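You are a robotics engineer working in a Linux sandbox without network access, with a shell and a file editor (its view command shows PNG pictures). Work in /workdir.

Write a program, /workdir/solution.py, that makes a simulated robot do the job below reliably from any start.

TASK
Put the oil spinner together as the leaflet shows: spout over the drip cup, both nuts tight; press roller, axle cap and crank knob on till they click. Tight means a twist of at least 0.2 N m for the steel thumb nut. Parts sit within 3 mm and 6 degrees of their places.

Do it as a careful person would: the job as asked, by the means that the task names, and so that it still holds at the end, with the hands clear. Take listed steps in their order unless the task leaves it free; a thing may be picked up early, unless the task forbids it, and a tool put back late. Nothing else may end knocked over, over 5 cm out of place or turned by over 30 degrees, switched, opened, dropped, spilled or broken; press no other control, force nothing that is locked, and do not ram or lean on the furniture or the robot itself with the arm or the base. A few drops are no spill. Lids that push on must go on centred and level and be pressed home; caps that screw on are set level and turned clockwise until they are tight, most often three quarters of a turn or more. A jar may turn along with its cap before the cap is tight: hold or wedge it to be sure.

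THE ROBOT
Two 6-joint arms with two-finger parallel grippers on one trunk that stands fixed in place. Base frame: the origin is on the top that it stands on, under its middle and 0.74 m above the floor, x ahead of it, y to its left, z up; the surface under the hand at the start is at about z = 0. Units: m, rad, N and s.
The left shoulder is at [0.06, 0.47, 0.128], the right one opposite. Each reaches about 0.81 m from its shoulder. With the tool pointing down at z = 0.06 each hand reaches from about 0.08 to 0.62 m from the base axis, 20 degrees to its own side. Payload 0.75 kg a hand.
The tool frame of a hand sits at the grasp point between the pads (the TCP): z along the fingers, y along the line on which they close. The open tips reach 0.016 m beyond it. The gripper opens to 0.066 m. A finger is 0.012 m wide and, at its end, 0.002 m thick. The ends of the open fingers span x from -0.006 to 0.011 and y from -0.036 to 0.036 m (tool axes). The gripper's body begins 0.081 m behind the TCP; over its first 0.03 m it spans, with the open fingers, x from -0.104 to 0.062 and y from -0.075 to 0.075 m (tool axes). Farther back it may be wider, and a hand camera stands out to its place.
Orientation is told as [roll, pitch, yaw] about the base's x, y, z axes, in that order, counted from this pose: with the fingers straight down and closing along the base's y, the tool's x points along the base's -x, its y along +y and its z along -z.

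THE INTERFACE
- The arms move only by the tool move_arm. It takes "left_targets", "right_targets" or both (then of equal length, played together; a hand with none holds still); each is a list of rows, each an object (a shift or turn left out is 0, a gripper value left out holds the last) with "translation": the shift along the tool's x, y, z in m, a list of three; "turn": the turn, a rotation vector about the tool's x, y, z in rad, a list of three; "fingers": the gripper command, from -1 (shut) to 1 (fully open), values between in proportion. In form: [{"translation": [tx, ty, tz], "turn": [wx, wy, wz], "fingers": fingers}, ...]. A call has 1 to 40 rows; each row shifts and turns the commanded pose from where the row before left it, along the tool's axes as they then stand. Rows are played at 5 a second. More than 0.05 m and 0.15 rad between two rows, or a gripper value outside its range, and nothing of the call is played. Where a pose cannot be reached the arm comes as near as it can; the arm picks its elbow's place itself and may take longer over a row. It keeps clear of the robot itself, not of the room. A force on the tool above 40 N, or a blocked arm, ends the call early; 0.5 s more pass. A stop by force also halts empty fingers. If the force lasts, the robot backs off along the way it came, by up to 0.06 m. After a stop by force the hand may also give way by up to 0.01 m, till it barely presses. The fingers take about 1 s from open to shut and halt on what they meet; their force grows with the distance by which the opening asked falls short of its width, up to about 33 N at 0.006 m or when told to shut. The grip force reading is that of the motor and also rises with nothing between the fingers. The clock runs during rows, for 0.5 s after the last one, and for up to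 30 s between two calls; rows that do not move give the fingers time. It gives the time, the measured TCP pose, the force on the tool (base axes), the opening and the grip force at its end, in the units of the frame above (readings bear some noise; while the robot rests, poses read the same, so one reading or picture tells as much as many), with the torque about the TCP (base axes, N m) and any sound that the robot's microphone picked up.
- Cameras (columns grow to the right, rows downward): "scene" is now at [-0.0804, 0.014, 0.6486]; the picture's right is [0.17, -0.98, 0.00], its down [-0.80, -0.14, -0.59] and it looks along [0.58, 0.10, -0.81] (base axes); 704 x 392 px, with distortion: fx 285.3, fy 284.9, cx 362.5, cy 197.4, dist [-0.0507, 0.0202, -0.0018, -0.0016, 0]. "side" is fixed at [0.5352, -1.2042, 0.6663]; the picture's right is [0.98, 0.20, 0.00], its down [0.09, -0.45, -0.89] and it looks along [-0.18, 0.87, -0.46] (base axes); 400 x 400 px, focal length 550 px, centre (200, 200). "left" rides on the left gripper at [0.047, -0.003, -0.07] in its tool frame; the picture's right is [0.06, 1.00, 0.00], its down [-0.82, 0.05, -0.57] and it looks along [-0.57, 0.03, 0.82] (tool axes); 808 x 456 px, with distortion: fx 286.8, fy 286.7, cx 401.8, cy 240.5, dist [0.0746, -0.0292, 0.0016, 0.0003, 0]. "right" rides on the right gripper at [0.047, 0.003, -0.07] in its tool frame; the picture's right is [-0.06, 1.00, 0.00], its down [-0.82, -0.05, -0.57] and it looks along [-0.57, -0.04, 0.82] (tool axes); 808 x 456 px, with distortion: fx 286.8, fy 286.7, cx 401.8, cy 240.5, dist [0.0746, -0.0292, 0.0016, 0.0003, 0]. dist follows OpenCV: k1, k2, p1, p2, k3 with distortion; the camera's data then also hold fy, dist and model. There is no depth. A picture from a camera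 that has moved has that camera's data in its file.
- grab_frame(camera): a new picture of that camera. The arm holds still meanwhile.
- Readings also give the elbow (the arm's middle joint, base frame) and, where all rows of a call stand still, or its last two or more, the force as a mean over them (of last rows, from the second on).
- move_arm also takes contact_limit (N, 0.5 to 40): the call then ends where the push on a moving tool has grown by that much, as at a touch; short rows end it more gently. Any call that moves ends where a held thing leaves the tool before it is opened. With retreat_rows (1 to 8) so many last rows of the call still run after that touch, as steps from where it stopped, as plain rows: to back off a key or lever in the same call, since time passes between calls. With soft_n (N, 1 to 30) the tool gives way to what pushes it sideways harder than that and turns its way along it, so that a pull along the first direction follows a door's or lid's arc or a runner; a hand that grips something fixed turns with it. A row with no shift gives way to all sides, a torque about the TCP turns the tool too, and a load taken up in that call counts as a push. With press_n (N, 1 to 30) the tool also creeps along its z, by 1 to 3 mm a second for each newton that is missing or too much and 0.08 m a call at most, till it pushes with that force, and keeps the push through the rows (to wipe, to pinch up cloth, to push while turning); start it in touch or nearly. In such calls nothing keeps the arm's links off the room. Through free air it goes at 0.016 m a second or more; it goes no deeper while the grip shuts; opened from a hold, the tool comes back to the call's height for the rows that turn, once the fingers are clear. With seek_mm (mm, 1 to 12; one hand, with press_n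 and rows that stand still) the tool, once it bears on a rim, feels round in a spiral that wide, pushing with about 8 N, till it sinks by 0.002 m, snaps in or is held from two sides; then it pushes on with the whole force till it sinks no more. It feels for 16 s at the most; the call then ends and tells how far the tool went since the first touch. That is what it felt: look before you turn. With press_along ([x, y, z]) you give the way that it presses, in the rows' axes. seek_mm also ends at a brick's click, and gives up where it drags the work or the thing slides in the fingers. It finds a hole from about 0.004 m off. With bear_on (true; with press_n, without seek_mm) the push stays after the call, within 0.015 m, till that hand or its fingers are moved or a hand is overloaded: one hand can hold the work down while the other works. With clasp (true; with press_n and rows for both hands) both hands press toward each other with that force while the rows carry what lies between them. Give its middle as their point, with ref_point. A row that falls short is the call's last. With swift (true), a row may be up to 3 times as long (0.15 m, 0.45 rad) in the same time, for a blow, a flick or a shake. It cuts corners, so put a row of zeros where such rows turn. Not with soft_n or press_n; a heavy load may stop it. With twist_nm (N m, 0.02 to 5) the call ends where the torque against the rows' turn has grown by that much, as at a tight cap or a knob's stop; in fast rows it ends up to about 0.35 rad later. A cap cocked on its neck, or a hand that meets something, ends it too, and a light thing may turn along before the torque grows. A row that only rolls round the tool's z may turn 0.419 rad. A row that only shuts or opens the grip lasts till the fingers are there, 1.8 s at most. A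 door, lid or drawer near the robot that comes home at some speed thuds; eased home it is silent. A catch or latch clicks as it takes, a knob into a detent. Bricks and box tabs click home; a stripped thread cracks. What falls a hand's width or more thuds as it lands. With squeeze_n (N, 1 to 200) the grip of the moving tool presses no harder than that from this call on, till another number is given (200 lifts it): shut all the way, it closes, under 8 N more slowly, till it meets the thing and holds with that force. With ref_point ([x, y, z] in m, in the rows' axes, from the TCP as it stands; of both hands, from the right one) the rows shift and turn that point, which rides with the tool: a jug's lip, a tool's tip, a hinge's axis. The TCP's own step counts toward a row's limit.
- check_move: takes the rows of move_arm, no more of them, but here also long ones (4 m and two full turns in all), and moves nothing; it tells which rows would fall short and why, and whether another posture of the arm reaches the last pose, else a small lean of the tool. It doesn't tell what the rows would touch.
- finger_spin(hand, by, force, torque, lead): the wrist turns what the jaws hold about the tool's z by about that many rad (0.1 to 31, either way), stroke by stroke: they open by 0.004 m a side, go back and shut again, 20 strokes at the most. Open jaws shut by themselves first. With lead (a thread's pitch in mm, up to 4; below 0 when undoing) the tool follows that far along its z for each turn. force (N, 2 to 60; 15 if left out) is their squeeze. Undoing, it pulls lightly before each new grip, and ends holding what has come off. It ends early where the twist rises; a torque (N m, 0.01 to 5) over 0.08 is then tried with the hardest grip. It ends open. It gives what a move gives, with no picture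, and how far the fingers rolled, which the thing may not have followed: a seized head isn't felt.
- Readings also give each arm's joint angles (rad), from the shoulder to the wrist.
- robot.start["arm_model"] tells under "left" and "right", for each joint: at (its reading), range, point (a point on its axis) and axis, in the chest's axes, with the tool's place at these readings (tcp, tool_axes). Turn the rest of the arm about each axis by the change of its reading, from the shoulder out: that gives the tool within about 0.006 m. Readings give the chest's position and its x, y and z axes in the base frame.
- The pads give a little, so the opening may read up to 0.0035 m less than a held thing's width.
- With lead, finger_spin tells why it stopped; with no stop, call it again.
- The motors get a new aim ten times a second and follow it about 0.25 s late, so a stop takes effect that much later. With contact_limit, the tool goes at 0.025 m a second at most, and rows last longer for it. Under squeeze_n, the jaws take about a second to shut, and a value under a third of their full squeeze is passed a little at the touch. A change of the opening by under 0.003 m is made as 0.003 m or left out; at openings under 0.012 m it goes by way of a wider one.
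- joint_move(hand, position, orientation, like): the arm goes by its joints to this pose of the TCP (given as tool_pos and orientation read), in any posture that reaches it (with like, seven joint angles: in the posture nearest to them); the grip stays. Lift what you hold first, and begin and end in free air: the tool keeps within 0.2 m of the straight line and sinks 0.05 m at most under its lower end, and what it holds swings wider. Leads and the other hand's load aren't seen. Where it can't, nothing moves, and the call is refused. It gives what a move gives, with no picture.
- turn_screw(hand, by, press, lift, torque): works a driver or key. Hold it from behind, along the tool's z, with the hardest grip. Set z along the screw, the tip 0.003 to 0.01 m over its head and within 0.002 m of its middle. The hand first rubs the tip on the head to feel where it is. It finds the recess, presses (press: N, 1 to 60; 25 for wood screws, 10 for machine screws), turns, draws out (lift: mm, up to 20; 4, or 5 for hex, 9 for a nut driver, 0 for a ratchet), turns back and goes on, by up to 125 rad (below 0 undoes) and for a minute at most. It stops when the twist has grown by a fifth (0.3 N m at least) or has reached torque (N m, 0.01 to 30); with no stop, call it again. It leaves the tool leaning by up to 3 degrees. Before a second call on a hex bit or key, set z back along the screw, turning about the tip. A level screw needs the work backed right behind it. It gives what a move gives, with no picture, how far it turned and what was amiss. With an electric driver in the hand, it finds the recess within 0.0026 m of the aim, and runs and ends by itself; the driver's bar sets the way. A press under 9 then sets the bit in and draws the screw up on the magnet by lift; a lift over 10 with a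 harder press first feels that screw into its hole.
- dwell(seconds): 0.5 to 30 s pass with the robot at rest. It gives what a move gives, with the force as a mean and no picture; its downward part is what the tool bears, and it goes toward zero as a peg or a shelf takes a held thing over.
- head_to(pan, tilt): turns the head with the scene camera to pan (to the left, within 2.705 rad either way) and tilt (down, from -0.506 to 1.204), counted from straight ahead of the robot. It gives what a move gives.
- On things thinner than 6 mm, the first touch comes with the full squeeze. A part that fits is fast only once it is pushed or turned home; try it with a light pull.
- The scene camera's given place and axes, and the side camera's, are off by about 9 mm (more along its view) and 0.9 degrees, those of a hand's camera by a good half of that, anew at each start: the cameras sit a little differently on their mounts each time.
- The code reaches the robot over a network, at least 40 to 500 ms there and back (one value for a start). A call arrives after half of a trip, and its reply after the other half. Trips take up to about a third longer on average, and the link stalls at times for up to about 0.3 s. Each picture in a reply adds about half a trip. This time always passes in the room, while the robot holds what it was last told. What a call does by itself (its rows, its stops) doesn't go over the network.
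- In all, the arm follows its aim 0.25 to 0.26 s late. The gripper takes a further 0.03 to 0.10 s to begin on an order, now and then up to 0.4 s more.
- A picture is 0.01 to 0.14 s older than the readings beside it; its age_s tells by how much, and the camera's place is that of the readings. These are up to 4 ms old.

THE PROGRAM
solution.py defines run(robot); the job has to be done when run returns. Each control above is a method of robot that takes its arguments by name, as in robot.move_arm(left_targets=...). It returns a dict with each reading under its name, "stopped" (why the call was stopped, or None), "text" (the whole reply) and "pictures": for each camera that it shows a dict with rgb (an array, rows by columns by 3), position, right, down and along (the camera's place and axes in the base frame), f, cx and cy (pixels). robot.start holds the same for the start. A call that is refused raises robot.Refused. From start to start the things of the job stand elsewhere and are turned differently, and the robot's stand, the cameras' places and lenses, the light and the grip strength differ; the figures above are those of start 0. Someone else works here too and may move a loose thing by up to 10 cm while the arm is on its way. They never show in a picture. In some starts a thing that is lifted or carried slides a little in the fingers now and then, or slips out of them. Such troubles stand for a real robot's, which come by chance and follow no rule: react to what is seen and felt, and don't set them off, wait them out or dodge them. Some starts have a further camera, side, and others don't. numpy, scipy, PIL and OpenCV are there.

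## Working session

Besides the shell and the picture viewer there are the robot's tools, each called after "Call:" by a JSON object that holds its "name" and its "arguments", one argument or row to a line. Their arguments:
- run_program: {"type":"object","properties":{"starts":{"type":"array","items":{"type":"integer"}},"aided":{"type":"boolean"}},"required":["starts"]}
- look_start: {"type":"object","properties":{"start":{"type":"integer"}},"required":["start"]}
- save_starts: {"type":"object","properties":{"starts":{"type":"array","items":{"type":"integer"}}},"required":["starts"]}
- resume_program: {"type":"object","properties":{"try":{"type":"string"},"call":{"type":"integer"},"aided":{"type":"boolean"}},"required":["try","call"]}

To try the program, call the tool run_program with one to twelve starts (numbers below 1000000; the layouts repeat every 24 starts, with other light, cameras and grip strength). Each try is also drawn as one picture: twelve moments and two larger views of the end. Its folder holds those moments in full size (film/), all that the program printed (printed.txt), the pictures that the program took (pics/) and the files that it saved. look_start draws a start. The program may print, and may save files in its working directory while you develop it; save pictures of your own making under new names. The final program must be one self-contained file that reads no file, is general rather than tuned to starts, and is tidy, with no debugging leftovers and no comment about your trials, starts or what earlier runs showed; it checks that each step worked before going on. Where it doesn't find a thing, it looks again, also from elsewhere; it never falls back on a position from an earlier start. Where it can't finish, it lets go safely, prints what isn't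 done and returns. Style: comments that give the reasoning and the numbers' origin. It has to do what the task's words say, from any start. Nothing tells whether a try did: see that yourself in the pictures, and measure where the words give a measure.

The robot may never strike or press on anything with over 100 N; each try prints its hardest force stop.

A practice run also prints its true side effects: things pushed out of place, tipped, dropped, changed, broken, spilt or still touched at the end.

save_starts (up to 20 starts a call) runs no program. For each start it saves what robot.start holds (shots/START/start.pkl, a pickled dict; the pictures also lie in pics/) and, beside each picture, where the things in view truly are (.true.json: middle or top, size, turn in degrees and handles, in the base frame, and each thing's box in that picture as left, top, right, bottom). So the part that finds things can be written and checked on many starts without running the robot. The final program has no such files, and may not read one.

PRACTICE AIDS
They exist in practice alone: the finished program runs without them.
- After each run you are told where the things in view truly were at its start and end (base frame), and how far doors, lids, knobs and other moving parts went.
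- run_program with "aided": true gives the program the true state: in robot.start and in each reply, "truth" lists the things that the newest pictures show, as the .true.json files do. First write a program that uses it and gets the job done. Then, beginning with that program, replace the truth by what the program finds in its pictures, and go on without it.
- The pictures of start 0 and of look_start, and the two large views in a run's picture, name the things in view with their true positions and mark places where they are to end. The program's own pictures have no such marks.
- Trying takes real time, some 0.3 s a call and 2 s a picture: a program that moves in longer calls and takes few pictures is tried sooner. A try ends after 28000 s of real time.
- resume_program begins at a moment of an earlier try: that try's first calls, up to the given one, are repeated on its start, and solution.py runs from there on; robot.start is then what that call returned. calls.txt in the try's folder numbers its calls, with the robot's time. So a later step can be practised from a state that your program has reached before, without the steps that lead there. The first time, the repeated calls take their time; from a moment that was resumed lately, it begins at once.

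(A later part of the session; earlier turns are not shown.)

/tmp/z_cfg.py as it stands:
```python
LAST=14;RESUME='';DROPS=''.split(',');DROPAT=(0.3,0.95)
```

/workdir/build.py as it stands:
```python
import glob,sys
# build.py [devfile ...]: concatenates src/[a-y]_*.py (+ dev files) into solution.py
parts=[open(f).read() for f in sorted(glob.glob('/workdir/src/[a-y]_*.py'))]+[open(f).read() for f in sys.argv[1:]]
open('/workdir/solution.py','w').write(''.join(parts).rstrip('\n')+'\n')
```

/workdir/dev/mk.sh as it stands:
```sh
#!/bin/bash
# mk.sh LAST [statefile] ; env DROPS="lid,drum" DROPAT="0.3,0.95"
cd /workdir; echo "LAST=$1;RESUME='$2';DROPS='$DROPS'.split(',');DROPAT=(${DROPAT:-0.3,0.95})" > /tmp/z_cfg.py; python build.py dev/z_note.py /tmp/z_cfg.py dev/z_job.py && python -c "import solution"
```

```bash
cd /workdir; cp -r src /tmp/src_045; dev/mk.sh 14; cat dev/stats.py
```

```text
import sys,re,collections
keys=['BLOCKED','in2','JIGGLE','MISHAP','SLIPPED','FORK','BASE MOVED','NOT SEATED','RESETTLE']
tab=collections.defaultdict(lambda:collections.defaultdict(list))
for d in sys.argv[1:]:
    st=-1;c=collections.defaultdict(collections.Counter);seen=set()
    for l in open(d+'/log.txt'):
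        if l.startswith('==== step'): st=int(l.split()[2]);continue
        seen.add(st)
        for k in keys:
            if l.startswith(k): c[st][k]+=1
    for s in range(-1,14):
        for k in keys: tab[s][k].append(c[s][k] if s in seen else None)
names='survey bush cup drum basket lid slv1 slv2 bar nut1 nut2 wheel roller cap knob'.split()
print(' '*7,*[f'{k[:len(sys.argv)-1]:{len(sys.argv)-1}s}' for k in keys])
for s in range(-1,14):
    print(f'{names[s+1]:7s}',*[''.join('_' if n is None else '.' if n==0 else str(min(n,9)) for n in tab[s][k]) for k in keys])
```

Call:
{"name": "run_program", "arguments": {
  "starts": [49,50,54,55,56,58],
  "aided": true
}}

```text
start 49: the program ran to its end; ended at 1277 s after 627 calls; force stops 0; side effects: none; picture: runs/045_start49/film.png
truly, at the start (base frame, m): spinner base middle [0.252, 0.002, 0.084], turned -90.0 degrees; drip cup middle [0.229, -0.208, 0.014], turned -106.0 degrees; bearing bush middle [0.371, -0.383, 0.005], turned -14.0 degrees; spinner drum middle [0.462, 0.35, 0.04], turned -4.0 degrees; spinner basket middle [0.226, 0.238, 0.048], turned -126.0 degrees; spinner lid middle [0.503, 0.536, 0.011], turned -86.0 degrees; spacer sleeve middle [0.459, -0.217, 0.02], turned -21.0 degrees; spacer sleeve middle [0.488, -0.142, 0.02], turned 66.0 degrees; bridge bar middle [0.577, -0.386, 0.021], turned 79.0 degrees; hand wheel middle [0.092, -0.325, 0.013], turned 11.0 degrees; steel thumb nut middle [0.486, 0.071, 0.007], turned -150.0 degrees; steel thumb nut middle [0.297, -0.304, 0.007], turned 39.0 degrees; drive roller middle [0.421, 0.004, 0.009], turned 85.0 degrees; axle cap middle [0.436, -0.168, 0.007], turned 104.0 degrees; crank knob middle [0.265, 0.404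, 0.009], turned -11.0 degrees; oil spinner leaflet middle [0.634, -0.01, 0.133], turned -90.0 degrees
truly, at the end (base frame, m): spinner base middle [0.252, 0.002, 0.084], turned -90.0 degrees; drip cup middle [0.185, 0.003, 0.028], turned 165.0 degrees; spinner drum middle [0.28, 0.002, 0.09], turned -91.0 degrees; spinner basket middle [0.293, 0.003, 0.124], turned -125.0 degrees; spinner lid middle [0.293, 0.002, 0.135], turned -172.0 degrees; spacer sleeve middle [0.293, -0.11, 0.128], turned -20.0 degrees; spacer sleeve middle [0.293, 0.115, 0.128], turned 142.0 degrees; bridge bar middle [0.293, 0.002, 0.168], turned -90.0 degrees; hand wheel middle [0.293, -0.049, 0.17], turned -89.0 degrees; steel thumb nut middle [0.293, 0.114, 0.165], turned -53.0 degrees; steel thumb nut middle [0.294, -0.11, 0.165], turned 13.0 degrees; drive roller middle [0.293, 0.003, 0.168], turned 113.0 degrees; axle cap middle [0.293, -0.049, 0.187], turned 180.0 degrees; crank knob middle [0.293, -0.078, 0.187], turned 103.0 degrees
Trouble: stopped in row 28 (right hand): the held thing left the tool; the commanded pose is now the measured one.
Trouble: the hand wheel is no longer where it was.
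Trouble: the axle cap is no longer where it was.

start 50: the program ran to its end; ended at 1187 s after 663 calls; force stops 0; side effects: none; picture: runs/045_start50/film.png
truly, at the start (base frame, m): spinner base middle [0.334, 0.05, 0.084], turned -90.0 degrees; drip cup middle [0.222, -0.144, 0.014], turned 13.0 degrees; bearing bush middle [0.167, -0.337, 0.005], turned -142.0 degrees; spinner drum middle [0.58, 0.323, 0.04], turned -78.0 degrees; spinner basket middle [0.228, 0.275, 0.048], turned -85.0 degrees; spinner lid middle [0.568, 0.535, 0.011], turned 166.0 degrees; spacer sleeve middle [0.268, -0.355, 0.02], turned 138.0 degrees; spacer sleeve middle [0.165, -0.283, 0.02], turned -143.0 degrees; bridge bar middle [0.435, -0.312, 0.021], turned 163.0 degrees; hand wheel middle [0.423, -0.185, 0.013], turned 56.0 degrees; steel thumb nut middle [0.153, 0.048, 0.007], turned 18.0 degrees; steel thumb nut middle [0.05, -0.224, 0.007], turned 106.0 degrees; drive roller middle [0.485, -0.083, 0.009], turned 132.0 degrees; axle cap middle [0.213, -0.342, 0.007], turned -76.0 degrees; crank knob middle [0.376, 0.242, 0.009], turned -68.0 degrees; oil spinner leaflet middle [0.634, -0.01, 0.133], turned -90.0 degrees
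truly, at the end (base frame, m): spinner base middle [0.335, 0.05, 0.084], turned -90.0 degrees; drip cup middle [0.267, 0.049, 0.028], turned -32.0 degrees; spinner drum middle [0.364, 0.05, 0.09], turned -91.0 degrees; spinner basket middle [0.375, 0.05, 0.124], turned -83.0 degrees; spinner lid middle [0.376, 0.05, 0.135], turned 135.0 degrees; spacer sleeve middle [0.377, -0.061, 0.128], turned 167.0 degrees; spacer sleeve middle [0.375, 0.162, 0.128], turned -83.0 degrees; bridge bar middle [0.375, 0.049, 0.168], turned -90.0 degrees; hand wheel middle [0.375, -0.002, 0.17], turned -89.0 degrees; steel thumb nut middle [0.375, 0.162, 0.165], turned -170.0 degrees; steel thumb nut middle [0.377, -0.062, 0.165], turned -154.0 degrees; drive roller middle [0.375, 0.05, 0.168], turned 151.0 degrees; axle cap middle [0.375, -0.002, 0.187], turned 12.0 degrees; crank knob middle [0.375, -0.031, 0.187], turned -106.0 degrees
Trouble: the drive roller is no longer where it was.
Trouble: the axle cap does not go onto its pin.

start 54: the program ran to its end; ended at 960 s after 556 calls; force stops 0; side effects: none; picture: runs/045_start54/film.png
truly, at the start (base frame, m): spinner base middle [0.344, 0.024, 0.084], turned -88.0 degrees; drip cup middle [0.156, 0.033, 0.014], turned 6.0 degrees; bearing bush middle [0.217, -0.366, 0.005], turned -60.0 degrees; spinner drum middle [0.472, 0.307, 0.04], turned -165.0 degrees; spinner basket middle [0.242, 0.302, 0.048], turned -113.0 degrees; spinner lid middle [0.473, 0.544, 0.011], turned -82.0 degrees; spacer sleeve middle [0.486, 0.004, 0.02], turned 176.0 degrees; spacer sleeve middle [0.184, -0.053, 0.02], turned 17.0 degrees; bridge bar middle [0.513, -0.361, 0.021], turned -44.0 degrees; hand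 wheel middle [0.362, -0.185, 0.013], turned 31.0 degrees; steel thumb nut middle [0.276, -0.166, 0.007], turned -72.0 degrees; steel thumb nut middle [0.276, -0.287, 0.007], turned -15.0 degrees; drive roller middle [0.291, -0.339, 0.009], turned 39.0 degrees; axle cap middle [0.302, -0.436, 0.007], turned -151.0 degrees; crank knob middle [0.632, 0.363, 0.009], turned 62.0 degrees; oil spinner leaflet middle [0.634, -0.01, 0.133], turned -90.0 degrees
truly, at the end (base frame, m): spinner base middle [0.343, 0.024, 0.084], turned -88.0 degrees; drip cup middle [0.276, 0.022, 0.028], turned 83.0 degrees; bearing bush middle [0.384, 0.026, 0.071], turned 92.0 degrees; spinner drum middle [0.372, 0.025, 0.09], turned -87.0 degrees; spinner basket middle [0.384, 0.026, 0.124], turned -126.0 degrees; spinner lid middle [0.385, 0.025, 0.135], turned -156.0 degrees; spacer sleeve middle [0.38, 0.138, 0.128], turned -106.0 degrees; spacer sleeve middle [0.388, -0.087, 0.128], turned -25.0 degrees; bridge bar middle [0.384, 0.025, 0.168], turned -88.0 degrees; hand wheel middle [0.386, -0.027, 0.17], turned -86.0 degrees; steel thumb nut middle [0.38, 0.138, 0.165], turned 109.0 degrees; steel thumb nut middle [0.389, -0.086, 0.165], turned 100.0 degrees; drive roller middle [0.384, 0.026, 0.168], turned 162.0 degrees; axle cap middle [0.387, -0.026, 0.187], turned -119.0 degrees; crank knob middle [0.388, -0.056, 0.187], turned -120.0 degrees

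start 55: the program ran to its end; ended at 957 s after 532 calls; force stops 0; side effects: none; picture: runs/045_start55/film.png
truly, at the start (base frame, m): spinner base middle [0.295, 0.029, 0.084], turned 90.0 degrees; drip cup middle [0.04, -0.122, 0.014], turned 105.0 degrees; bearing bush middle [0.156, -0.045, 0.005], turned 54.0 degrees; spinner drum middle [0.469, 0.354, 0.04], turned -142.0 degrees; spinner basket middle [0.188, 0.314, 0.048], turned -172.0 degrees; spinner lid middle [0.296, 0.485, 0.011], turned -76.0 degrees; spacer sleeve middle [0.524, -0.289, 0.02], turned -128.0 degrees; spacer sleeve middle [0.193, -0.299, 0.02], turned 70.0 degrees; bridge bar middle [0.524, -0.351, 0.021], turned -2.0 degrees; hand wheel middle [0.382, -0.196, 0.013], turned -169.0 degrees; steel thumb nut middle [0.032, -0.198, 0.007], turned -108.0 degrees; steel thumb nut middle [0.495, -0.415, 0.007], turned 17.0 degrees; drive roller middle [0.301, -0.348, 0.009], turned -60.0 degrees; axle cap middle [0.454, -0.009, 0.007], turned 6.0 degrees; crank knob middle [0.427, 0.512, 0.009], turned 131.0 degrees; oil spinner leaflet middle [0.634, -0.01, 0.133], turned -90.0 degrees
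truly, at the end (base frame, m): spinner base middle [0.295, 0.029, 0.084], turned 90.0 degrees; drip cup middle [0.362, 0.028, 0.028], turned 14.0 degrees; bearing bush middle [0.254, 0.029, 0.071], turned 84.0 degrees; spinner drum middle [0.266, 0.029, 0.09], turned 89.0 degrees; spinner basket middle [0.253, 0.029, 0.124], turned 158.0 degrees; spinner lid middle [0.253, 0.03, 0.135], turned -166.0 degrees; spacer sleeve middle [0.255, 0.141, 0.128], turned -38.0 degrees; spacer sleeve middle [0.253, -0.083, 0.128], turned 100.0 degrees; bridge bar middle [0.254, 0.03, 0.168], turned 90.0 degrees; hand wheel middle [0.255, 0.082, 0.17], turned 90.0 degrees; steel thumb nut middle [0.253, -0.083, 0.165], turned -14.0 degrees; steel thumb nut middle [0.254, 0.141, 0.165], turned 113.0 degrees; drive roller middle [0.253, 0.029, 0.168], turned 23.0 degrees; axle cap middle [0.254, 0.081, 0.187], turned 21.0 degrees; crank knob middle [0.254, 0.111, 0.187], turned 110.0 degrees
Trouble: the drive roller is no longer where it was.

start 56: the program ran to its end; ended at 1591 s after 772 calls; force stops 0; side effects: none; picture: runs/045_start56/film.png
truly, at the start (base frame, m): spinner base middle [0.335, 0.034, 0.084], turned -89.0 degrees; drip cup middle [0.47, -0.262, 0.014], turned -112.0 degrees; bearing bush middle [0.267, -0.33, 0.005], turned 74.0 degrees; spinner drum middle [0.523, 0.314, 0.04], turned -103.0 degrees; spinner basket middle [0.327, 0.255, 0.048], turned -83.0 degrees; spinner lid middle [0.283, 0.507, 0.011], turned 126.0 degrees; spacer sleeve middle [0.036, -0.115, 0.02], turned 116.0 degrees; spacer sleeve middle [0.349, -0.302, 0.02], turned 102.0 degrees; bridge bar middle [0.567, -0.373, 0.021], turned -102.0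 degrees; hand wheel middle [0.257, -0.183, 0.013], turned 105.0 degrees; steel thumb nut middle [0.469, -0.158, 0.007], turned -79.0 degrees; steel thumb nut middle [0.454, -0.384, 0.007], turned -178.0 degrees; drive roller middle [0.477, -0.047, 0.009], turned 129.0 degrees; axle cap middle [0.199, -0.309, 0.007], turned -171.0 degrees; crank knob middle [0.462, 0.528, 0.009], turned -70.0 degrees; oil spinner leaflet middle [0.634, -0.01, 0.133], turned -90.0 degrees
truly, at the end (base frame, m): spinner base middle [0.334, 0.035, 0.084], turned -89.0 degrees; drip cup middle [0.268, 0.033, 0.028], turned -125.0 degrees; bearing bush middle [0.376, 0.035, 0.071], turned 121.0 degrees; spinner drum middle [0.362, 0.035, 0.09], turned -90.0 degrees; spinner basket middle [0.375, 0.036, 0.124], turned -95.0 degrees; spinner lid middle [0.376, 0.035, 0.135], turned 68.0 degrees; spacer sleeve middle [0.377, -0.077, 0.128], turned 75.0 degrees; spacer sleeve middle [0.374, 0.148, 0.128], turned -166.0 degrees; bridge bar middle [0.375, 0.036, 0.168], turned -89.0 degrees; hand wheel middle [0.376, -0.016, 0.17], turned -89.0 degrees; steel thumb nut middle [0.374, 0.147, 0.165], turned 133.0 degrees; steel thumb nut middle [0.377, -0.077, 0.165], turned -8.0 degrees; drive roller middle [0.375, 0.036, 0.168], turned 111.0 degrees; axle cap middle [0.376, -0.016, 0.187], turned -95.0 degrees; crank knob middle [0.377, -0.045, 0.187], turned 61.0 degrees
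Trouble: no free way for the right hand.
Trouble: the spacer sleeve is no longer where it was.

start 58: the program ran to its end; ended at 1927 s after 894 calls; force stops 0; side effects: none; picture: runs/045_start58/film.png
truly, at the start (base frame, m): spinner base middle [0.382, -0.017, 0.084], turned 2.0 degrees; drip cup middle [0.093, -0.211, 0.014], turned 156.0 degrees; bearing bush middle [0.606, -0.294, 0.005], turned 151.0 degrees; spinner drum middle [0.482, 0.322, 0.04], turned -172.0 degrees; spinner basket middle [0.281, 0.261, 0.048], turned 141.0 degrees; spinner lid middle [0.272, 0.487, 0.011], turned 49.0 degrees; spacer sleeve middle [0.502, -0.34, 0.02], turned 131.0 degrees; spacer sleeve middle [0.154, -0.146, 0.02], turned -170.0 degrees; bridge bar middle [0.533, -0.4, 0.021], turned -175.0 degrees; hand wheel middle [0.395, -0.242, 0.013], turned -9.0 degrees; steel thumb nut middle [0.314, -0.34, 0.007], turned -125.0 degrees; steel thumb nut middle [0.248, -0.472, 0.007], turned -95.0 degrees; drive roller middle [0.205, -0.194, 0.009], turned 7.0 degrees; axle cap middle [0.215, -0.129, 0.007], turned -28.0 degrees; crank knob middle [0.607, 0.421, 0.009], turned -127.0 degrees; oil spinner leaflet middle [0.634, -0.01, 0.133], turned -90.0 degrees
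truly, at the end (base frame, m): spinner base middle [0.382, -0.017, 0.084], turned 2.0 degrees; drip cup middle [0.385, -0.084, 0.028], turned 172.0 degrees; spinner drum middle [0.38, 0.011, 0.09], turned 2.0 degrees; spinner basket middle [0.38, 0.024, 0.124], turned 129.0 degrees; spinner lid middle [0.38, 0.024, 0.135], turned -76.0 degrees; spacer sleeve middle [0.492, 0.028, 0.128], turned 57.0 degrees; spacer sleeve middle [0.269, 0.019, 0.128], turned 176.0 degrees; bridge bar middle [0.38, 0.024, 0.168], turned 2.0 degrees; hand wheel middle [0.431, 0.026, 0.17], turned 0.0 degrees; steel thumb nut middle [0.268, 0.02, 0.165], turned 89.0 degrees; steel thumb nut middle [0.492, 0.029, 0.165], turned -156.0 degrees; drive roller middle [0.38, 0.024, 0.168], turned -3.0 degrees; axle cap middle [0.432, 0.026, 0.187], turned -12.0 degrees; crank knob middle [0.46, 0.026, 0.187], turned -164.0 degrees
Trouble: stopped in row 6 (right hand): the held thing left the tool; the commanded pose is now the measured one.
Trouble: stopped in row 6 (left hand): the held thing left the tool; the commanded pose is now the measured one.
Trouble: the fingers did not shut on the thumb nut.
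Trouble: the thumb nut is no longer where it was.
Trouble: stopped in row 6 (right hand): the held thing left the tool; the commanded pose is now the measured one.
```

```bash
cd /workdir; python dev/stats.py runs/045_start*; grep -n -B12 -A6 "no free way" runs/045_start56/log.txt | cut -c1-220
```

```text
        BLOCKE in2    JIGGLE MISHAP SLIPPE FORK   BASE M NOT SE RESETT
survey  ...... ...... ...... ....1. ...... ...... ...... ...... ......
bush    ...... ...... ...... ...... ...... ...... ...... ...... .1....
cup     ...... ...... ...... ...... ...... ...... ...... ...... ......
drum    ...... ...... ...... ...... 111111 ....4. ...... ...... ......
basket  ...... ....1. .1..1. ...... ...... ...... ...... ...... ....1.
lid     ...... ...... .2.... ...... ...... ...... ...... ...... ......
slv1    ...... .1.... ...... ...... ...... ...... ...... ...... ......
slv2    ...... ...... ...... ....1. ...... ...... ...... ...... ......
bar     ...... ...... .111.2 ...... ...... ...... ...... ...... ......
nut1    ...... ...... ...... ...... ...... ...... ..1.1. ...... ......
nut2    ...... ...... ...... 1....5 .1..11 ...... .11.11 ...... ......
wheel   .3.... .11... ...... 1..... ...... ...... ...... ...... ......
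roller  ...12. ...... ...... .1.1.. ....1. ...... ...... ...... ......
cap     .9..3. .....1 ...... 11.... ...... ...... ...... ...... ..1...
knob    ..2..2 .....1 ...... ...... ...... ...... ...... ...... ......
68-later hand wheel 0.02
69-later drive roller 5.00
70-chain drive roller 15.26 [('right', np.int64(7)), ('left', np.int64(6))]
71-measure drive roller 0.89 [ 0.13 -0.97 -0.02]
72-      [v0071_000]
73-   hole [ 0. -1.]
74-measure drive roller 0.76 [-0.02 -0.34 -0.18]
75-      [v0073_001]
76-   hole [ 0. -1.]
77-gripped drive roller 20.80 33.00
78-grip drive roller 0.81 75 [-0.   -0.05  0.01 -1.14  0.07  0.28] free 0.99 [ 0.4  -1.14 -0.15 -0.06 -0.02  0.25]
79-      [v0075_002]
80:MISHAP no free way for the right hand 
81-slip? drive roller 0.83 0.82 [-0.48  1.59  0.22 -0.2  -0.05  0.14] 20.80 votes 74 6 0 2
82-measure drive roller 0.91 [ 0.73  1.97 -0.06]
83-      [v0083_003]
84-   hole [ 0. -1.]
85-spot 0.75 0.75
86-base 0.72 1170 [ 0.06 -0.04 -0.22 -0.19] 0.33
```

```bash
cd /workdir; dev/st.sh runs/045_start50 12 200 | grep -v "^ rest" | grep -v "\[v0" | head -150; cat dev/st.sh
```

```text
#!/bin/bash
# st.sh run step : the log of one step, shortened
awk -v s="$2" '/==== step/{p=($3==s)} p' runs/$1/log.txt | grep -v "^ *\[v0" | sed 's/ B \[[^]]*\] [-0-9.]* / /; s/  */ /g; s/\[ /[/g' | cut -c1-${3:-150}awk: fatal: cannot open file `runs/runs/045_start50/log.txt' for reading: No such file or directory
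```

View /workdir/runs/045_start58/film.png

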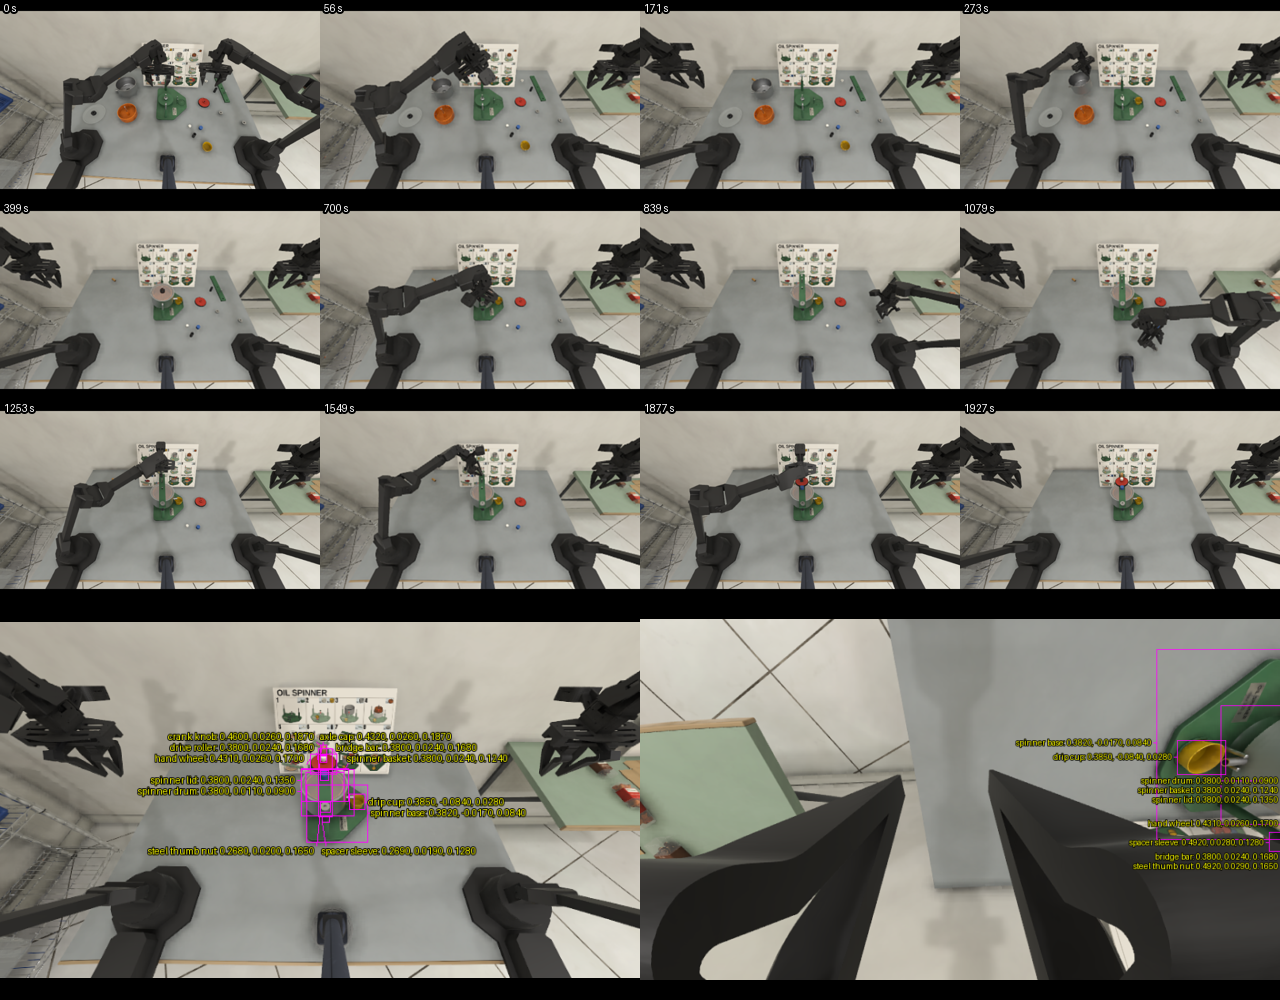

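```bash
cd /workdir; dev/st.sh 045_start50 12 190 | grep -v "^ rest" | head -190
```

```text
==== step 12 call 495 time 914.40 cpu 66.02
chain axle cap 4.22 [('right', np.int64(7))]
move axle cap right True 22.00
measure axle cap 0.54 [0.16 -1. 0.02]
 hole [0. -0.98]
measure axle cap 0.55 [0.39 -0.29 0.03]
 hole [0. -1.]
gripped axle cap 16.80 28.40
 T [392. -162. 7.] tilt 0 yaw 15.00 [0.0, 0.013] inhand err [2.27 -1.13 0.45]
grip axle cap 0.60 57 [0. 0. -0. 0.13 -0.13 -0.12] free 0.63 [-0.2 1.13 0.1 0.31 0.11 -0.76]
 T [54. 0. 212.] tilt 0 yaw 119.00 [0.205, 0.218] inhand err [-0.15 -0.38 0.2 ]
slip? axle cap 0.66 1.19 [-0.03 2.83 0.02 0.08 0.1 0.9 ] 16.80 votes 59 9 4 3
base 1.00 19 [0.01 0.06 0.28 -0.01] 0.30
 drift 0.58 387 [-1.11 -1.01 -0.62]
 off [0.15 0.19 0.02 -1.53 -0.98 24.48]
 T [54. 0. 212.] tilt 0 yaw 119.00 [0.205, 0.218] inhand err [-0.15 -0.38 0.2 ]
spot 0.66 0.66
 T [53. 0. 205.] tilt 0 yaw 119.00 [0.198, 0.212] inhand err [-0.25 -0.21 -0.11]
slip? axle cap 0.68 1.09 [-0.05 3.88 0.03 0.21 0.1 0.36] 16.80 votes 59 8 4 3
base 0.95 20 [-0.02 -0.25 0.23 0.01] 0.37
 drift 0.56 382 [-1.38 -0.99 -0.55]
 off [-0.01 -0.03 -0.01 -0.75 -1.4 17.71]
settled 0.36 3.80
in -2.27 [-0.55 -0.44 -0.1 0.11 -0.56 5.73] [12.0, 15.4, 6.0]
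BLOCKED
 T [53. -4. 203.] tilt 1 yaw 119.00 [0.196, 0.209] inhand err [-0.3 -0.18 -0. ]
slip? axle cap 0.79 1.20 [-0.23 2.18 0.11 0.2 0.08 0.67] 16.80 votes 59 9 3 8
base 0.88 26 [-0.03 -0.36 0.1 0.02] 0.39
 drift 0.57 411 [-1.22 -0.72 -0.39]
 off [0.15 -0.11 0.31 0.12 2.61 15.52]
settled 0.35 2.59
in -1.57 [-0.64 -0.59 -0.02 -0.37 0.02 6.43] [11.9, 18.1, 7.5]
BLOCKED
 T [51. 0. 204.] tilt 0 yaw 119.00 [0.197, 0.211] inhand err [-0.32 -0.05 -0.32]
slip? axle cap 0.68 1.08 [0.03 3.82 -0.01 0.2 0.12 0.38] 16.80 votes 59 8 4 2
base 0.89 19 [-0.02 -0.27 0.03 0.01] 0.28
 drift 0.57 368 [-1.3 -0.93 -0.35]
 off [-0.3 -0.01 0.08 1.1 -1.77 16.88]
 settle 4 [0.06 -0.1 -0.05 -0.67 -0.53 -2.31] [55.46 -51.07 44.29 1.95 75.14 -3.21] [-0.07 0.13 -0.14 0.1 0.02 0.1 ] [12.7, 16.7, 5.6]
 settle 5 [0.39 -0.31 -0.05 0.02 0.28 -0.7 ] [55.48 -51. 44.38 1.92 75.38 -3.19] [-0.07 0.15 -0.14 0.09 0.03 0.1 ] [2.9, 3.7, 6.0]
settled 0.28 4.20
in -1.26 [-0.87 -0.52 -0.05 1.17 -0.88 6.74] [12.2, 16.8, 8.3]
BLOCKED
 T [52. -3. 203.] tilt 1 yaw 119.00 [0.196, 0.209] inhand err [-0.04 0.2 0.19]
slip? axle cap 0.69 1.18 [0.56 4.44 -0.28 0.15 0.17 0.48] 16.80 votes 59 9 6 5
base 0.96 23 [-0.04 -0.17 0.06 0.01] 0.22
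 drift 0.56 394 [-1.29 -0.94 -0.44]
 off [-0.11 -0.19 0.01 0.76 1.56 15.64]
settled 0.46 3.19
in -1.77 [-0.63 -0.44 -0.07 0.61 -0.85 6.23] [11.3, 16.8, 7.3]
BLOCKED
 T [53. -2. 204.] tilt 1 yaw 119.00 [0.198, 0.211] inhand err [0.26 -0.27 -0.71]
slip? axle cap 0.61 1.13 [0.19 3.96 -0.09 0.19 0.14 0.44] 16.80 votes 59 9 5 4
base 0.90 21 [-0.04 -0.59 0.37 0.02] 0.74
 drift 0.57 393 [-1.19 -0.69 -0.39]
 off [-0.03 -0.16 -0.04 -0.12 0.78 17.34]
settled 0.55 3.10
in -1.26 [-0.76 -0.63 -0.1 0.12 0.29 6.74] [13.0, 16.7, 7.4]
BLOCKED
 T [52. 0. 201.] tilt 1 yaw 119.00 [0.195, 0.208] inhand err [-0.8 -0.13 -0.4 ]
slip? axle cap 0.69 1.09 [-0.04 4.12 0.03 0.27 0.11 0.17] 16.80 votes 59 8 4 4
base 0.85 20 [-0.04 -0.39 0.28 0.01] 0.52
 drift 0.62 373 [-1.4 -1.02 -0.41]
 off [0.2 -0.06 -0.11 -0.04 -1.98 14.15]
settled 0.63 2.18
in -1.67 [-0.69 -0.71 0.05 -0.78 -1.29 6.33] [13.1, 18.3, 8.9]
BLOCKED
 T [55. -3. 203.] tilt 0 yaw 119.00 [0.197, 0.21] inhand err [0.16 -0.02 -0.49]
slip? axle cap 0.71 1.15 [-0.1 2.47 0.05 0.21 0.09 0.6 ] 16.80 votes 59 9 3 5
base 0.88 25 [-0.02 -0.07 -0.12 0. ] 0.17
 drift 0.56 414 [-1.43 -0.87 -0.55]
 off [-0.1 0.07 0.06 -1.97 2.36 16.1 ]
settled 0.66 3.09
in 0.02 [-0.75 -0.48 -0.03 -2.41 1.98 8.02] [10.9, 16.6, 9.0]
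BLOCKED
 T [52. 1. 201.] tilt 1 yaw 119.00 [0.195, 0.208] inhand err [-0.78 0. -0.5 ]
slip? axle cap 0.69 1.21 [-0.1 4.97 0.05 0.16 0.09 0.41] 16.80 votes 59 9 4 5
base 0.89 19 [-0.04 -0.59 0.09 0.03] 0.61
 drift 0.56 370 [-1.43 -0.81 -0.41]
 off [0.26 -0.03 -0.01 -0.1 -2.97 14.26]
settled 0.56 3.10
in -1.17 [-0.37 -0.55 -0.02 0.76 -2.18 6.83] [9.9, 16.6, 8.3]
BLOCKED
 T [52. -3. 204.] tilt 0 yaw 119.00 [0.197, 0.21] inhand err [-0.33 0.13 -0.11]
slip? axle cap 0.62 1.08 [0.14 3.12 -0.07 0.23 0.13 0.42] 16.80 votes 59 8 6 3
base 0.86 22 [-0.02 -0.15 0. 0.01] 0.15
 drift 0.56 395 [-1.35 -0.99 -0.42]
 off [-0.01 -0.09 0.05 0.61 1.24 16.77]
 settle 4 [0.36 -0.48 -0.39 0.79 -0.23 -1.69] [55.63 -51.33 44.71 2.15 75.44 -3.38] [-0.07 0.16 -0.44 0.17 0.2 -0.14] [2.2, 3.9, 1.1]
 settle 5 [0.39 -0.43 -0.37 0.27 -0.92 0.7 ] [55.65 -51.18 44.92 2.08 75.08 -3.36] [-0.06 0.16 -0.44 0.12 0.27 -0.07] [-8.6, -13.7, -6.0]
 settle 6 [0.63 -0.59 -0.37 0.74 0.06 1.02] [55.63 -51.18 44.93 2.07 75.37 -3.36] [-0.08 0.16 -0.44 0.12 0.23 -0.07] [6.3, 9.3, 2.2]
settled 0.74 2.48
in 0.04 [-0.68 -0.56 0.35 1.81 1.24 8.04] [11.2, 16.7, 9.2]
BLOCKED
 T [54. 0. 205.] tilt 0 yaw 119.00 [0.198, 0.211] inhand err [-0.05 -0.03 -0.3 ]
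slip? axle cap 0.71 1.16 [-0.2 4.67 0.1 0.17 0.09 0.36] 16.80 votes 59 8 5 3
base 0.95 20 [-0.04 -0.55 0.2 0.02] 0.62
 drift 0.57 388 [-1.43 -0.7 -0.59]
 off [0.01 -0.13 0.01 -1.91 -1.16 17.27]
settled 0.56 3.98
in -1.37 [-0.68 -0.55 0.12 -1.19 -0.61 6.63] [12.3, 17.4, 7.9]
BLOCKED
MISHAP the axle cap does not go onto its pin 
 T [225. -21. 62.] tilt 1 yaw 105.00 [0.055, 0.068] inhand err [0.87 -1.02 -0.16]
slip? axle cap 0.84 1.05 [-0. 2.08 -0. -0.26 0.05 1.49] 16.80 votes 59 9 0 9
measure axle cap 0.73 [1.39 1.45 -0.01]
 hole [0. -1.]
spot 0.67 0.67
base 0.59 478 [0.08 -0.29 0.11 -0.4 ] 0.39
measure axle cap 0.67 [-0.26 -0.35 0. ]
 hole [0. -1.]
orient axle cap [0.] -1.00
chain axle cap 4.02 [('right', np.int64(7))]
move axle cap right True 22.00
measure axle cap 0.72 [0.21 0.49 -0.01]
 hole [0. -1.]
measure axle cap 0.69 [0.28 0.05 0.03]
 hole [0. -1.]
gripped axle cap 16.60 28.20
 T [222. -21. 7.] tilt 0 yaw 105.00 [0.0, 0.013] inhand err [0.21 0.01 0.48]
grip axle cap 0.72 53 [-0. 0. 0. -0.01 0.02 -0.08] free 0.75 [-0.4 0.49 0.16 0.26 0.02 -0.77]
 T [52. 0. 211.] tilt 0 yaw 104.00 [0.204, 0.217] inhand err [-0.27 0.25 0.33]
slip? axle cap 0.87 0.69 [0.43 0.8 -0.18 -0.12 -0.04 0.83] 16.50 votes 53 0 0 0
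base 0.60 10 [0.02 -0.01 -0.14 -0. ] 0.18
 drift 0.50 494 [-0.77 -1.03 0.21]
 off [0.35 0.21 -0.03 0.05 -1.17 23.68]
 T [52. 0. 211.] tilt 0 yaw 104.00 [0.204, 0.218] inhand err [-0.27 0.25 0.33]
spot 0.66 0.66
 T [52. -1. 204.] tilt 0 yaw 104.00 [0.197, 0.211] inhand err [-0.2 -0.6 0.01]
slip? axle cap 0.85 0.61 [0.47 1.76 -0.21 -0.17 -0.01 0.8 ] 16.50 votes 53 0 0 0
base 0.70 10 [0.02 -0.58 -0.19 0.04] 0.62
 drift 0.44 499 [-0.75 -0.8 -0. ]
 off [-0.27 0.13 -0.08 0.58 0.3 16.73]
 settle 4 [-0. 0.04 0.14 -1.14 0.78 -0.87] [59.77 -49.51 42.11 -10.97 78.63 31.66] [-0.08 -0.07 0.18 0.07 -0.18 -0.04] [-1.6, -1.5, 0.7]
 settle 5 [-0.09 -0.13 -0.1 0. -0.27 -0.77] [59.83 -49.45 42. -10.72 78.66 31.5 ] [-0.06 -0.07 0.18 0.07 -0.18 -0.04] [4.6, 8.7, 3.1]
settled 0.27 4.27
in -4.12 [-0.22 -0.52 0.13 -0.06 0.44 3.88] [12.0, 20.5, 8.0]
 >> 607 move_arm heard: snap
press 3.99 [-0.64 -0.33 0.04 -0.33 0.1 2.29] [5.6, 7.8, 13.3]
 T [52. -1. 187.] tilt 0 yaw 102.00 [0.181, 0.194] 
base 0.90 10 [0.05 0.36 -0.38 -0.03] 0.59
 heights 0.70 0.70 0.42 0.42
seated axle cap 0.44 0.70 84 [0.14 0.15 -0. 0.87 -1.13 0.42]
```

```bash
cd /workdir; cat > dev/ins.py <<'E'
import sys,glob,re
step=int(sys.argv[2])
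for d in sorted(glob.glob(sys.argv[1])):
    st=-1;out=[]
    try: L=open(d+'/log.txt').read().split('\n')
    except: continue
    for l in L:
        if l.startswith('==== step'): st=int(l.split()[2]);continue
        if st!=step: continue
        if l.startswith(('in ','in2 ')):
            v=[float(x) for x in re.findall(r'-?\d+\.\d*',l[3:])]
            out.append(f"{l.split()[0]}:{v[0]:.1f}({v[4]:.1f},{v[5]:.1f};{v[9]:.0f}N)")
        elif l.startswith('BLOCKED'): out.append('B')
        elif l.startswith('press'):
            v=[float(x) for x in re.findall(r'-?\d+\.\d*',l[5:])];out.append(f"p{v[6]:.1f}/{v[9]:.0f}")
        elif l.startswith('JIGGLE'): out.append('J')
        elif l.startswith('MISHAP'): out.append('M')
    if out: print(d[5:],*out)
E
python dev/ins.py 'runs/0[34]*' 12
```

```text
031_start11 in:-7.3(-0.8,-1.0;12N) p0.6/14 p-0.3/18
031_start25 in:-4.4(-1.2,-0.3;8N) p0.3/20
031_start5 in:-3.0(-3.1,-0.5;12N) in2:-5.3(-2.0,-0.8;7N) p1.7/-2 p1.6/16 p1.8/4 p1.8/19 p1.2/18 p1.2/9 p-1.6/20 p-1.9/15 p-2.5/16 p-5.9/24 p-5.6/29
031_start6 in:-0.7(0.0,0.5;8N) B in:-1.1(-0.8,-0.5;4N) B in:-0.4(0.2,-0.8;9N) B in:-6.4(-1.7,0.1;7N) p1.3/6 p0.2/19
031_start7 in:-2.0(-0.9,-0.8;3N) B in:-2.0(-0.8,-0.8;6N) B in:-0.8(0.2,-0.0;6N) B in:-1.7(-1.5,0.3;8N) B in:-7.2(-2.1,-1.6;5N) p-0.4/8
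031_start8 in:-2.8(-0.3,0.1;5N) in2:-7.8(0.1,-0.1;7N) p0.1/13 p-0.8/15
031_start9 M M M in:-1.4(-1.1,1.3;11N) B in:-7.5(-0.2,0.2;4N)
035_start9 M M M M in:-1.2(-0.1,-0.0;7N) B in:-5.8(0.4,0.2;7N) p1.8/-4 p-1.1/10
036_start11 in:-2.5(-0.3,0.2;9N) B in:-1.6(0.8,-0.1;8N) B in:-1.8(-0.7,-0.0;8N) B in:-4.9(-0.4,0.9;7N) p0.5/10 p-0.4/19
036_start7 in:-6.3(0.4,-0.1;5N) p-0.2/15
037_start9 in:-7.5(0.1,0.2;5N) p0.3/13 p-0.9/3
038_start10 in:-2.7(-0.8,-0.1;6N) in2:-7.9(-0.5,-0.4;11N) p0.3/-3 p-1.0/16
039_start0 in:-5.1(-1.0,-0.5;6N) p1.0/15 p-0.0/18
039_start1 in:-5.5(-0.2,0.3;7N) p-0.6/2
039_start2 in:-7.2(-0.7,0.5;6N) p0.7/8 p-0.1/7
039_start3 in:-6.1(-0.5,-0.0;6N) p-0.4/19
039_start4 in:-7.8(0.1,0.1;6N) p0.1/8 p0.0/7 p-0.9/12
039_start6 in:-1.5(1.4,-0.3;7N) B in:-1.9(0.4,0.1;8N) B in:-7.2(-0.7,-0.6;-0N) p-0.3/7
039_start8 in:-4.4(-0.6,0.1;6N) p0.0/4 p-1.0/5
040_start10 in:-2.0(-0.2,0.2;6N) B in:-6.1(-0.8,-0.4;4N) p-0.4/15
040_start2 in:-6.8(0.2,-0.7;7N) p0.9/13 p-0.0/18
040_start5 M M M M M M M
040_start6 in:-3.6(-0.2,-0.2;6N) in2:-8.2(0.0,0.1;6N)
040_start7 in:-6.8(0.7,-0.5;8N) p1.2/-3 p0.0/17
040_start8 in:-2.3(1.5,-0.3;8N) B in:-1.9(0.5,-1.4;9N) B in:-6.5(0.3,0.1;6N) p0.3/11 p-0.7/13
040_start9 in:-7.1(0.0,-0.1;4N) p-0.5/13
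043_start9 M in:-1.7(0.4,-1.1;8N) B in:-7.4(0.6,-0.0;5N) p0.6/6 p-0.8/17
044_start27 in:-5.1(0.2,-0.2;6N) p-0.3/16
044_start28 in:-7.3(0.0,0.9;6N) p-0.9/8
044_start29 in:-2.8(-1.0,-0.6;10N) in2:-6.0(-0.8,-0.7;10N) p2.2/2 p2.4/12 p2.4/14 p2.3/11 p2.2/13 p2.2/19 p2.0/15 p2.2/19 p2.1/18 p2.1/21 p1.8/21 p2.1/27 p2.0/27 p2.0/27 p1.8/27 p1.7/30 M M M M M M M M M M M M
044_start34 in:-6.9(-1.0,0.3;5N) p-0.9/14
044_start35 in:-3.5(-0.2,0.3;7N) in2:-8.5(0.5,0.6;17N)
045_start49 M in:-7.1(0.8,-0.1;6N) p0.6/11 p-0.4/23
045_start50 in:-2.3(0.1,-0.6;6N) B in:-1.6(-0.4,0.0;8N) B in:-1.3(1.2,-0.9;8N) B in:-1.8(0.6,-0.8;7N) B in:-1.3(0.1,0.3;7N) B in:-1.7(-0.8,-1.3;9N) B in:0.0(-2.4,2.0;9N) B in:-1.2(0.8,-2.2;8N) B in:0.0(1.8,1.2;9N) B in:-1.4(-1.2,-0.6;8N) B M in:-4.1(-0.1,0.4;8N) p2.3/13
045_start54 in:-6.7(-0.8,-0.3;6N) p1.2/7 p-0.2/14
045_start55 in:-7.5(-0.5,-0.2;5N) p0.7/9 p-0.6/15
045_start56 in:-1.2(-0.0,0.6;7N) B in:-0.4(0.5,-1.4;8N) B in:-0.3(-2.2,0.3;8N) B in:-4.2(0.9,1.3;6N) p0.7/-2 p-0.2/18
045_start58 in:-2.5(-0.1,-0.7;6N) in2:-7.6(-0.5,-1.0;7N) p0.5/-5 p0.3/5 p-0.6/16
```

```bash
cd /workdir; cat src/b_shapes.py | sed -n 150,290p
```

```text
    def hides(self, eye, points):
        hidden = np.zeros(len(points), bool)
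        if self.shapes and len(points):
            to_balls = self.balls[:, :3] - eye
            in_line = unit(points - eye) @ to_balls.T > np.sqrt(abs(length(to_balls) ** 2 - self.balls[:, 3] ** 2))
            in_line |= length(to_balls) < self.balls[:, 3]
            for k in np.flatnonzero(in_line.any(0)):
                some, back = in_line[:, k], self.backs[k]
                hidden[some] |= self.shapes[k][0].hides(apply(back, eye), apply(back, points[some]))
        return hidden

    @cached_property
    def backs(self):
        return inv(np.array([pose for _, pose in self.shapes]))

    @cached_property
    def balls(self):
        return np.array([[*pose[:3, :3] @ shape.ball[:3] + pose[:3, 3], shape.ball[3]] for shape, pose in self.shapes])

    def surface(self, step):
        return np.vstack([apply(pose, shape.surface(step)) for shape, pose in self.shapes])

    @cached_property
    def cloud(self):
        """Points on the surface, closer together than a finger is wide."""
        return self.surface(7 * MM)


def box(x0, x1, y0, y1):
    return [(x0, y0), (x1, y0), (x1, y1), (x0, y1)]


# ---------------------------------------------------------------- the parts

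# All sizes were measured by fitting these shapes to close pictures of the parts. A part's frame lies under its
# axis as it stands. The base's frame lies under the centre pin, x towards the wheel's side, the cup towards -y.
POST, AXLE, CRANK, CUP_RING = 112.0, 51.4, 29.1, -108.4

BASE = Body(
    Slab([(-40, -141.8), (40, -141.8), (129.6, -50), (129.6, 59.7), (-129.6, 59.7), (-129.6, -50)], 0, 12.6, corner=12),
    Slab(box(-100.4, -43.7, -70.4, -45.7), 14, 14.1),                                   # label
    Tube(24.2, 14, 15.9, "t", at=(0, CUP_RING, 0)),
    Tube(42, 14, 47, ""), Tube(50, 47, 49.5, "t"),                                      # pedestal
    Tube(12.5, 49.5, 63.4, "t"), Tube(4, 63.4, 101, "s"),                               # collar and centre pin
    *[shape for side in (-1, 1) for shape in (
        Tube(8.5, 14, 107.2, "ts", at=(side * POST, 0, 0)),                             # post
        Tube(3.9, 107.2, 168, "s", at=(side * POST, 0, 0)),                             # its stud
        Tube(3.1, 29, 65, "s", at=(side * 10.2, -76.8, 0)))])                           # fork for the spout

# The leaflet leans back from its foot edge (its frame, x away from the robot); its stand ends 193 mm behind.
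# Its place is found to 10 mm only, so for what it hides it is taken that much wider and thicker.
SHEET = Slab(box(0, 308, -210, 210), -1, 0, pose=shift(z=5 * MM) @ spin(Y, -59 * DEG))
LEAFLET = Body(Slab(box(0, 308, -220, 220), -1, 10, pose=SHEET.pose))
LEAFLET_DEPTH = 193 * MM

UPRIGHT, LYING, UPTURNED = 0.0, 90 * DEG, 180 * DEG
HEADINGS = np.arange(0, 360, 15) * DEG
AT_AXIS = tuple((0, 0, heading) for heading in HEADINGS)
AT_DRUM_WALL = tuple((69 * np.cos(a), 69 * np.sin(a), a + side * 90 * DEG) for a in HEADINGS for side in (-1, 1))
ACROSS_BAR = tuple((x, 0, heading) for x in (0, 20, -20) for heading in (0, 180 * DEG))


@dataclass(eq=False)
class Part:
    name: str
    body: Body                  # its first shape has the part's colour
    colour: str
    width: float                # mm between the pads
    floor: float                # mm above the part's foot that the fingertips go down to
    grips: tuple = AT_AXIS      # where in its plan the pads may close (mm), and the hand's heading there
    rests: tuple = (UPRIGHT,)   # the leans at which it can rest on the table, the usual one first
    mark: Body = None           # the detail that tells which way it faces
    turns: tuple = ()           # the turns that change nothing but the mark's place
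    is_round: bool = True       # whether its turn about its own axis is of no account
    squeeze: float = 200.0      # N; 200 is the gripper's full force
    pad: float = 4.0            # mm along the tool's x at which it is held; the pads' middle is at 4

    @cached_property
    def height(self):
        return self.body.cloud[:, Z].max()

    @cached_property
    def radius(self):
        return length(self.body.cloud[:, :2]).max()

    @cached_property
    def centre(self):
        """Roughly its centre of mass."""
        return np.array([0, 0, self.body.cloud[:, Z].mean()])

    @cached_property
    def face(self):
        """Points on the coloured shape."""
        return Body(self.body.shapes[0][0]).surface(max(self.radius / 8, 2.5 * MM))

    def resting(self, lean):
        """The part's frame as it rests with that lean, its middle over the origin."""
        pose = spin(Y, lean) @ shift(z=-self.height / 2)
        return shift(z=-apply(pose, self.body.cloud)[:, Z].min()) @ pose


ANY_YAW, HALF_TURN = spin(Z, np.arange(0, 360, 1.5) * DEG), spin(Z, np.r_[0, np.pi])
SPOUT = Tube(6, 72, 96, "ts", at=(0, 0, 8), turn=spin(X, 90 * DEG))
AXLE_PIN = Tube(4, 10, 41, "ts", bevel=0.5, at=(AXLE, 0, 0))
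CRANK_PIN = Tube(3, 11.2, 25, "ts", bevel=0.5, at=(CRANK, 0, 0))
HOLE = Body(Tube(3.5, 0, 0.1, "b"), Tube(40, -3, 3, "", 8))    # the hood keeps grazing views from counting


def push_on(name, tube, colour, floor, rests=(UPRIGHT, LYING)):
    """A cylinder with a blind hole in its foot."""
    return Part(name, Body(tube), colour, 2 * tube.radius / MM, floor, rests=rests, mark=HOLE,
                turns=np.array([EYE, shift(z=tube.top) @ spin(Y, UPTURNED)]))


BUSH = Part("bearing bush", Body(Tube(11, 0, 10, "tsbij", 4.45, bevel=0.2)), "white", 22, 2, rests=(UPRIGHT, LYING))
CUP = Part("drip cup", Body(Tube(24.4, 0, 27.4, "b", 23.6, foot=21.6), Tube(20.2, 0, 1.35, "t"), Bead(25.2, 28.2, 1.6)),
           "yellow", 49, 14, rests=(UPRIGHT, LYING), squeeze=8)
DRUM = Part("drum", Body(Tube(70, 0, 80, "tis", 67.9), Tube(69, 0, 2, "", 13.3), Tube(16.5, 2, 13.1, "ti", 13.3), SPOUT),
            "steel", 2, 58, AT_DRUM_WALL, mark=Body(SPOUT), turns=ANY_YAW, is_round=False)
BASKET = Part("basket", Body(Tube(58, 0, 44.6, "tisb", 54.8), Tube(57, 0, 2, ""), Tube(9, 2, 44.6, "ts"),
                             Tube(4, 44.6, 96, "ts", bevel=0.5)), "orange", 8, 72)
LID = Part("lid", Body(Tube(15, 9.5, 21.3, "tsbi", 4.95, bevel=0.3), Tube(72, 6, 9, "t", 4.95), Tube(66, 0, 6, "", 64)),
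           "black", 29.6, 11.5)
SLEEVE = Part("spacer sleeve", Body(Tube(9, 0, 40, "tsbij", 4.45, bevel=0.2)), "black", 18, 22, rests=(UPRIGHT, LYING))
BAR = Part("bridge bar", Body(Slab(box(-128, 128, -18, 18), 0, 10, "tb", 3), AXLE_PIN,
                              *[Tube(radius, 9.9, 10, "t", at=(x, 0, 0)) for x, radius in ((-POST, 4.5), (0, 5.2), (POST, 4.5))]),
           "green", 36, 1.5, ACROSS_BAR, mark=Body(AXLE_PIN), turns=HALF_TURN, is_round=False)
NUT = Part("thumb nut", Body(Tube(12.3, 3.5, 14, "tsbi", 4.2), Tube(8, 0, 3.5, "bj", 4.2)), "steel", 25.2, 1.5,
           rests=(UPRIGHT, LYING), pad=3)
SPUN_NUT = replace(NUT, floor=4, pad=0)    # on its stud it is held on the tool's axis, so that a roll turns it
WHEEL = Part("hand wheel", Body(Tube(37.2, 0, 11.2, "t"), Tube(40, 2.6, 9.4, "tb"), Tube(9.9, 11.2, 22, "tis", 4.43), CRANK_PIN),
             "red", 19.8, 13, mark=Body(CRANK_PIN), turns=ANY_YAW, is_round=False)
ROLLER = push_on("drive roller", Tube(11, 0, 18, bevel=0.3), "blue", 5)
CAP = push_on("axle cap", Tube(9, 0, 13, bevel=0.1, dome=2.8), "white", 3)
KNOB = push_on("crank knob", Tube(9, 0, 36, bevel=0.2, dome=3.5), "tan", 16, rests=(LYING, UPRIGHT))
```

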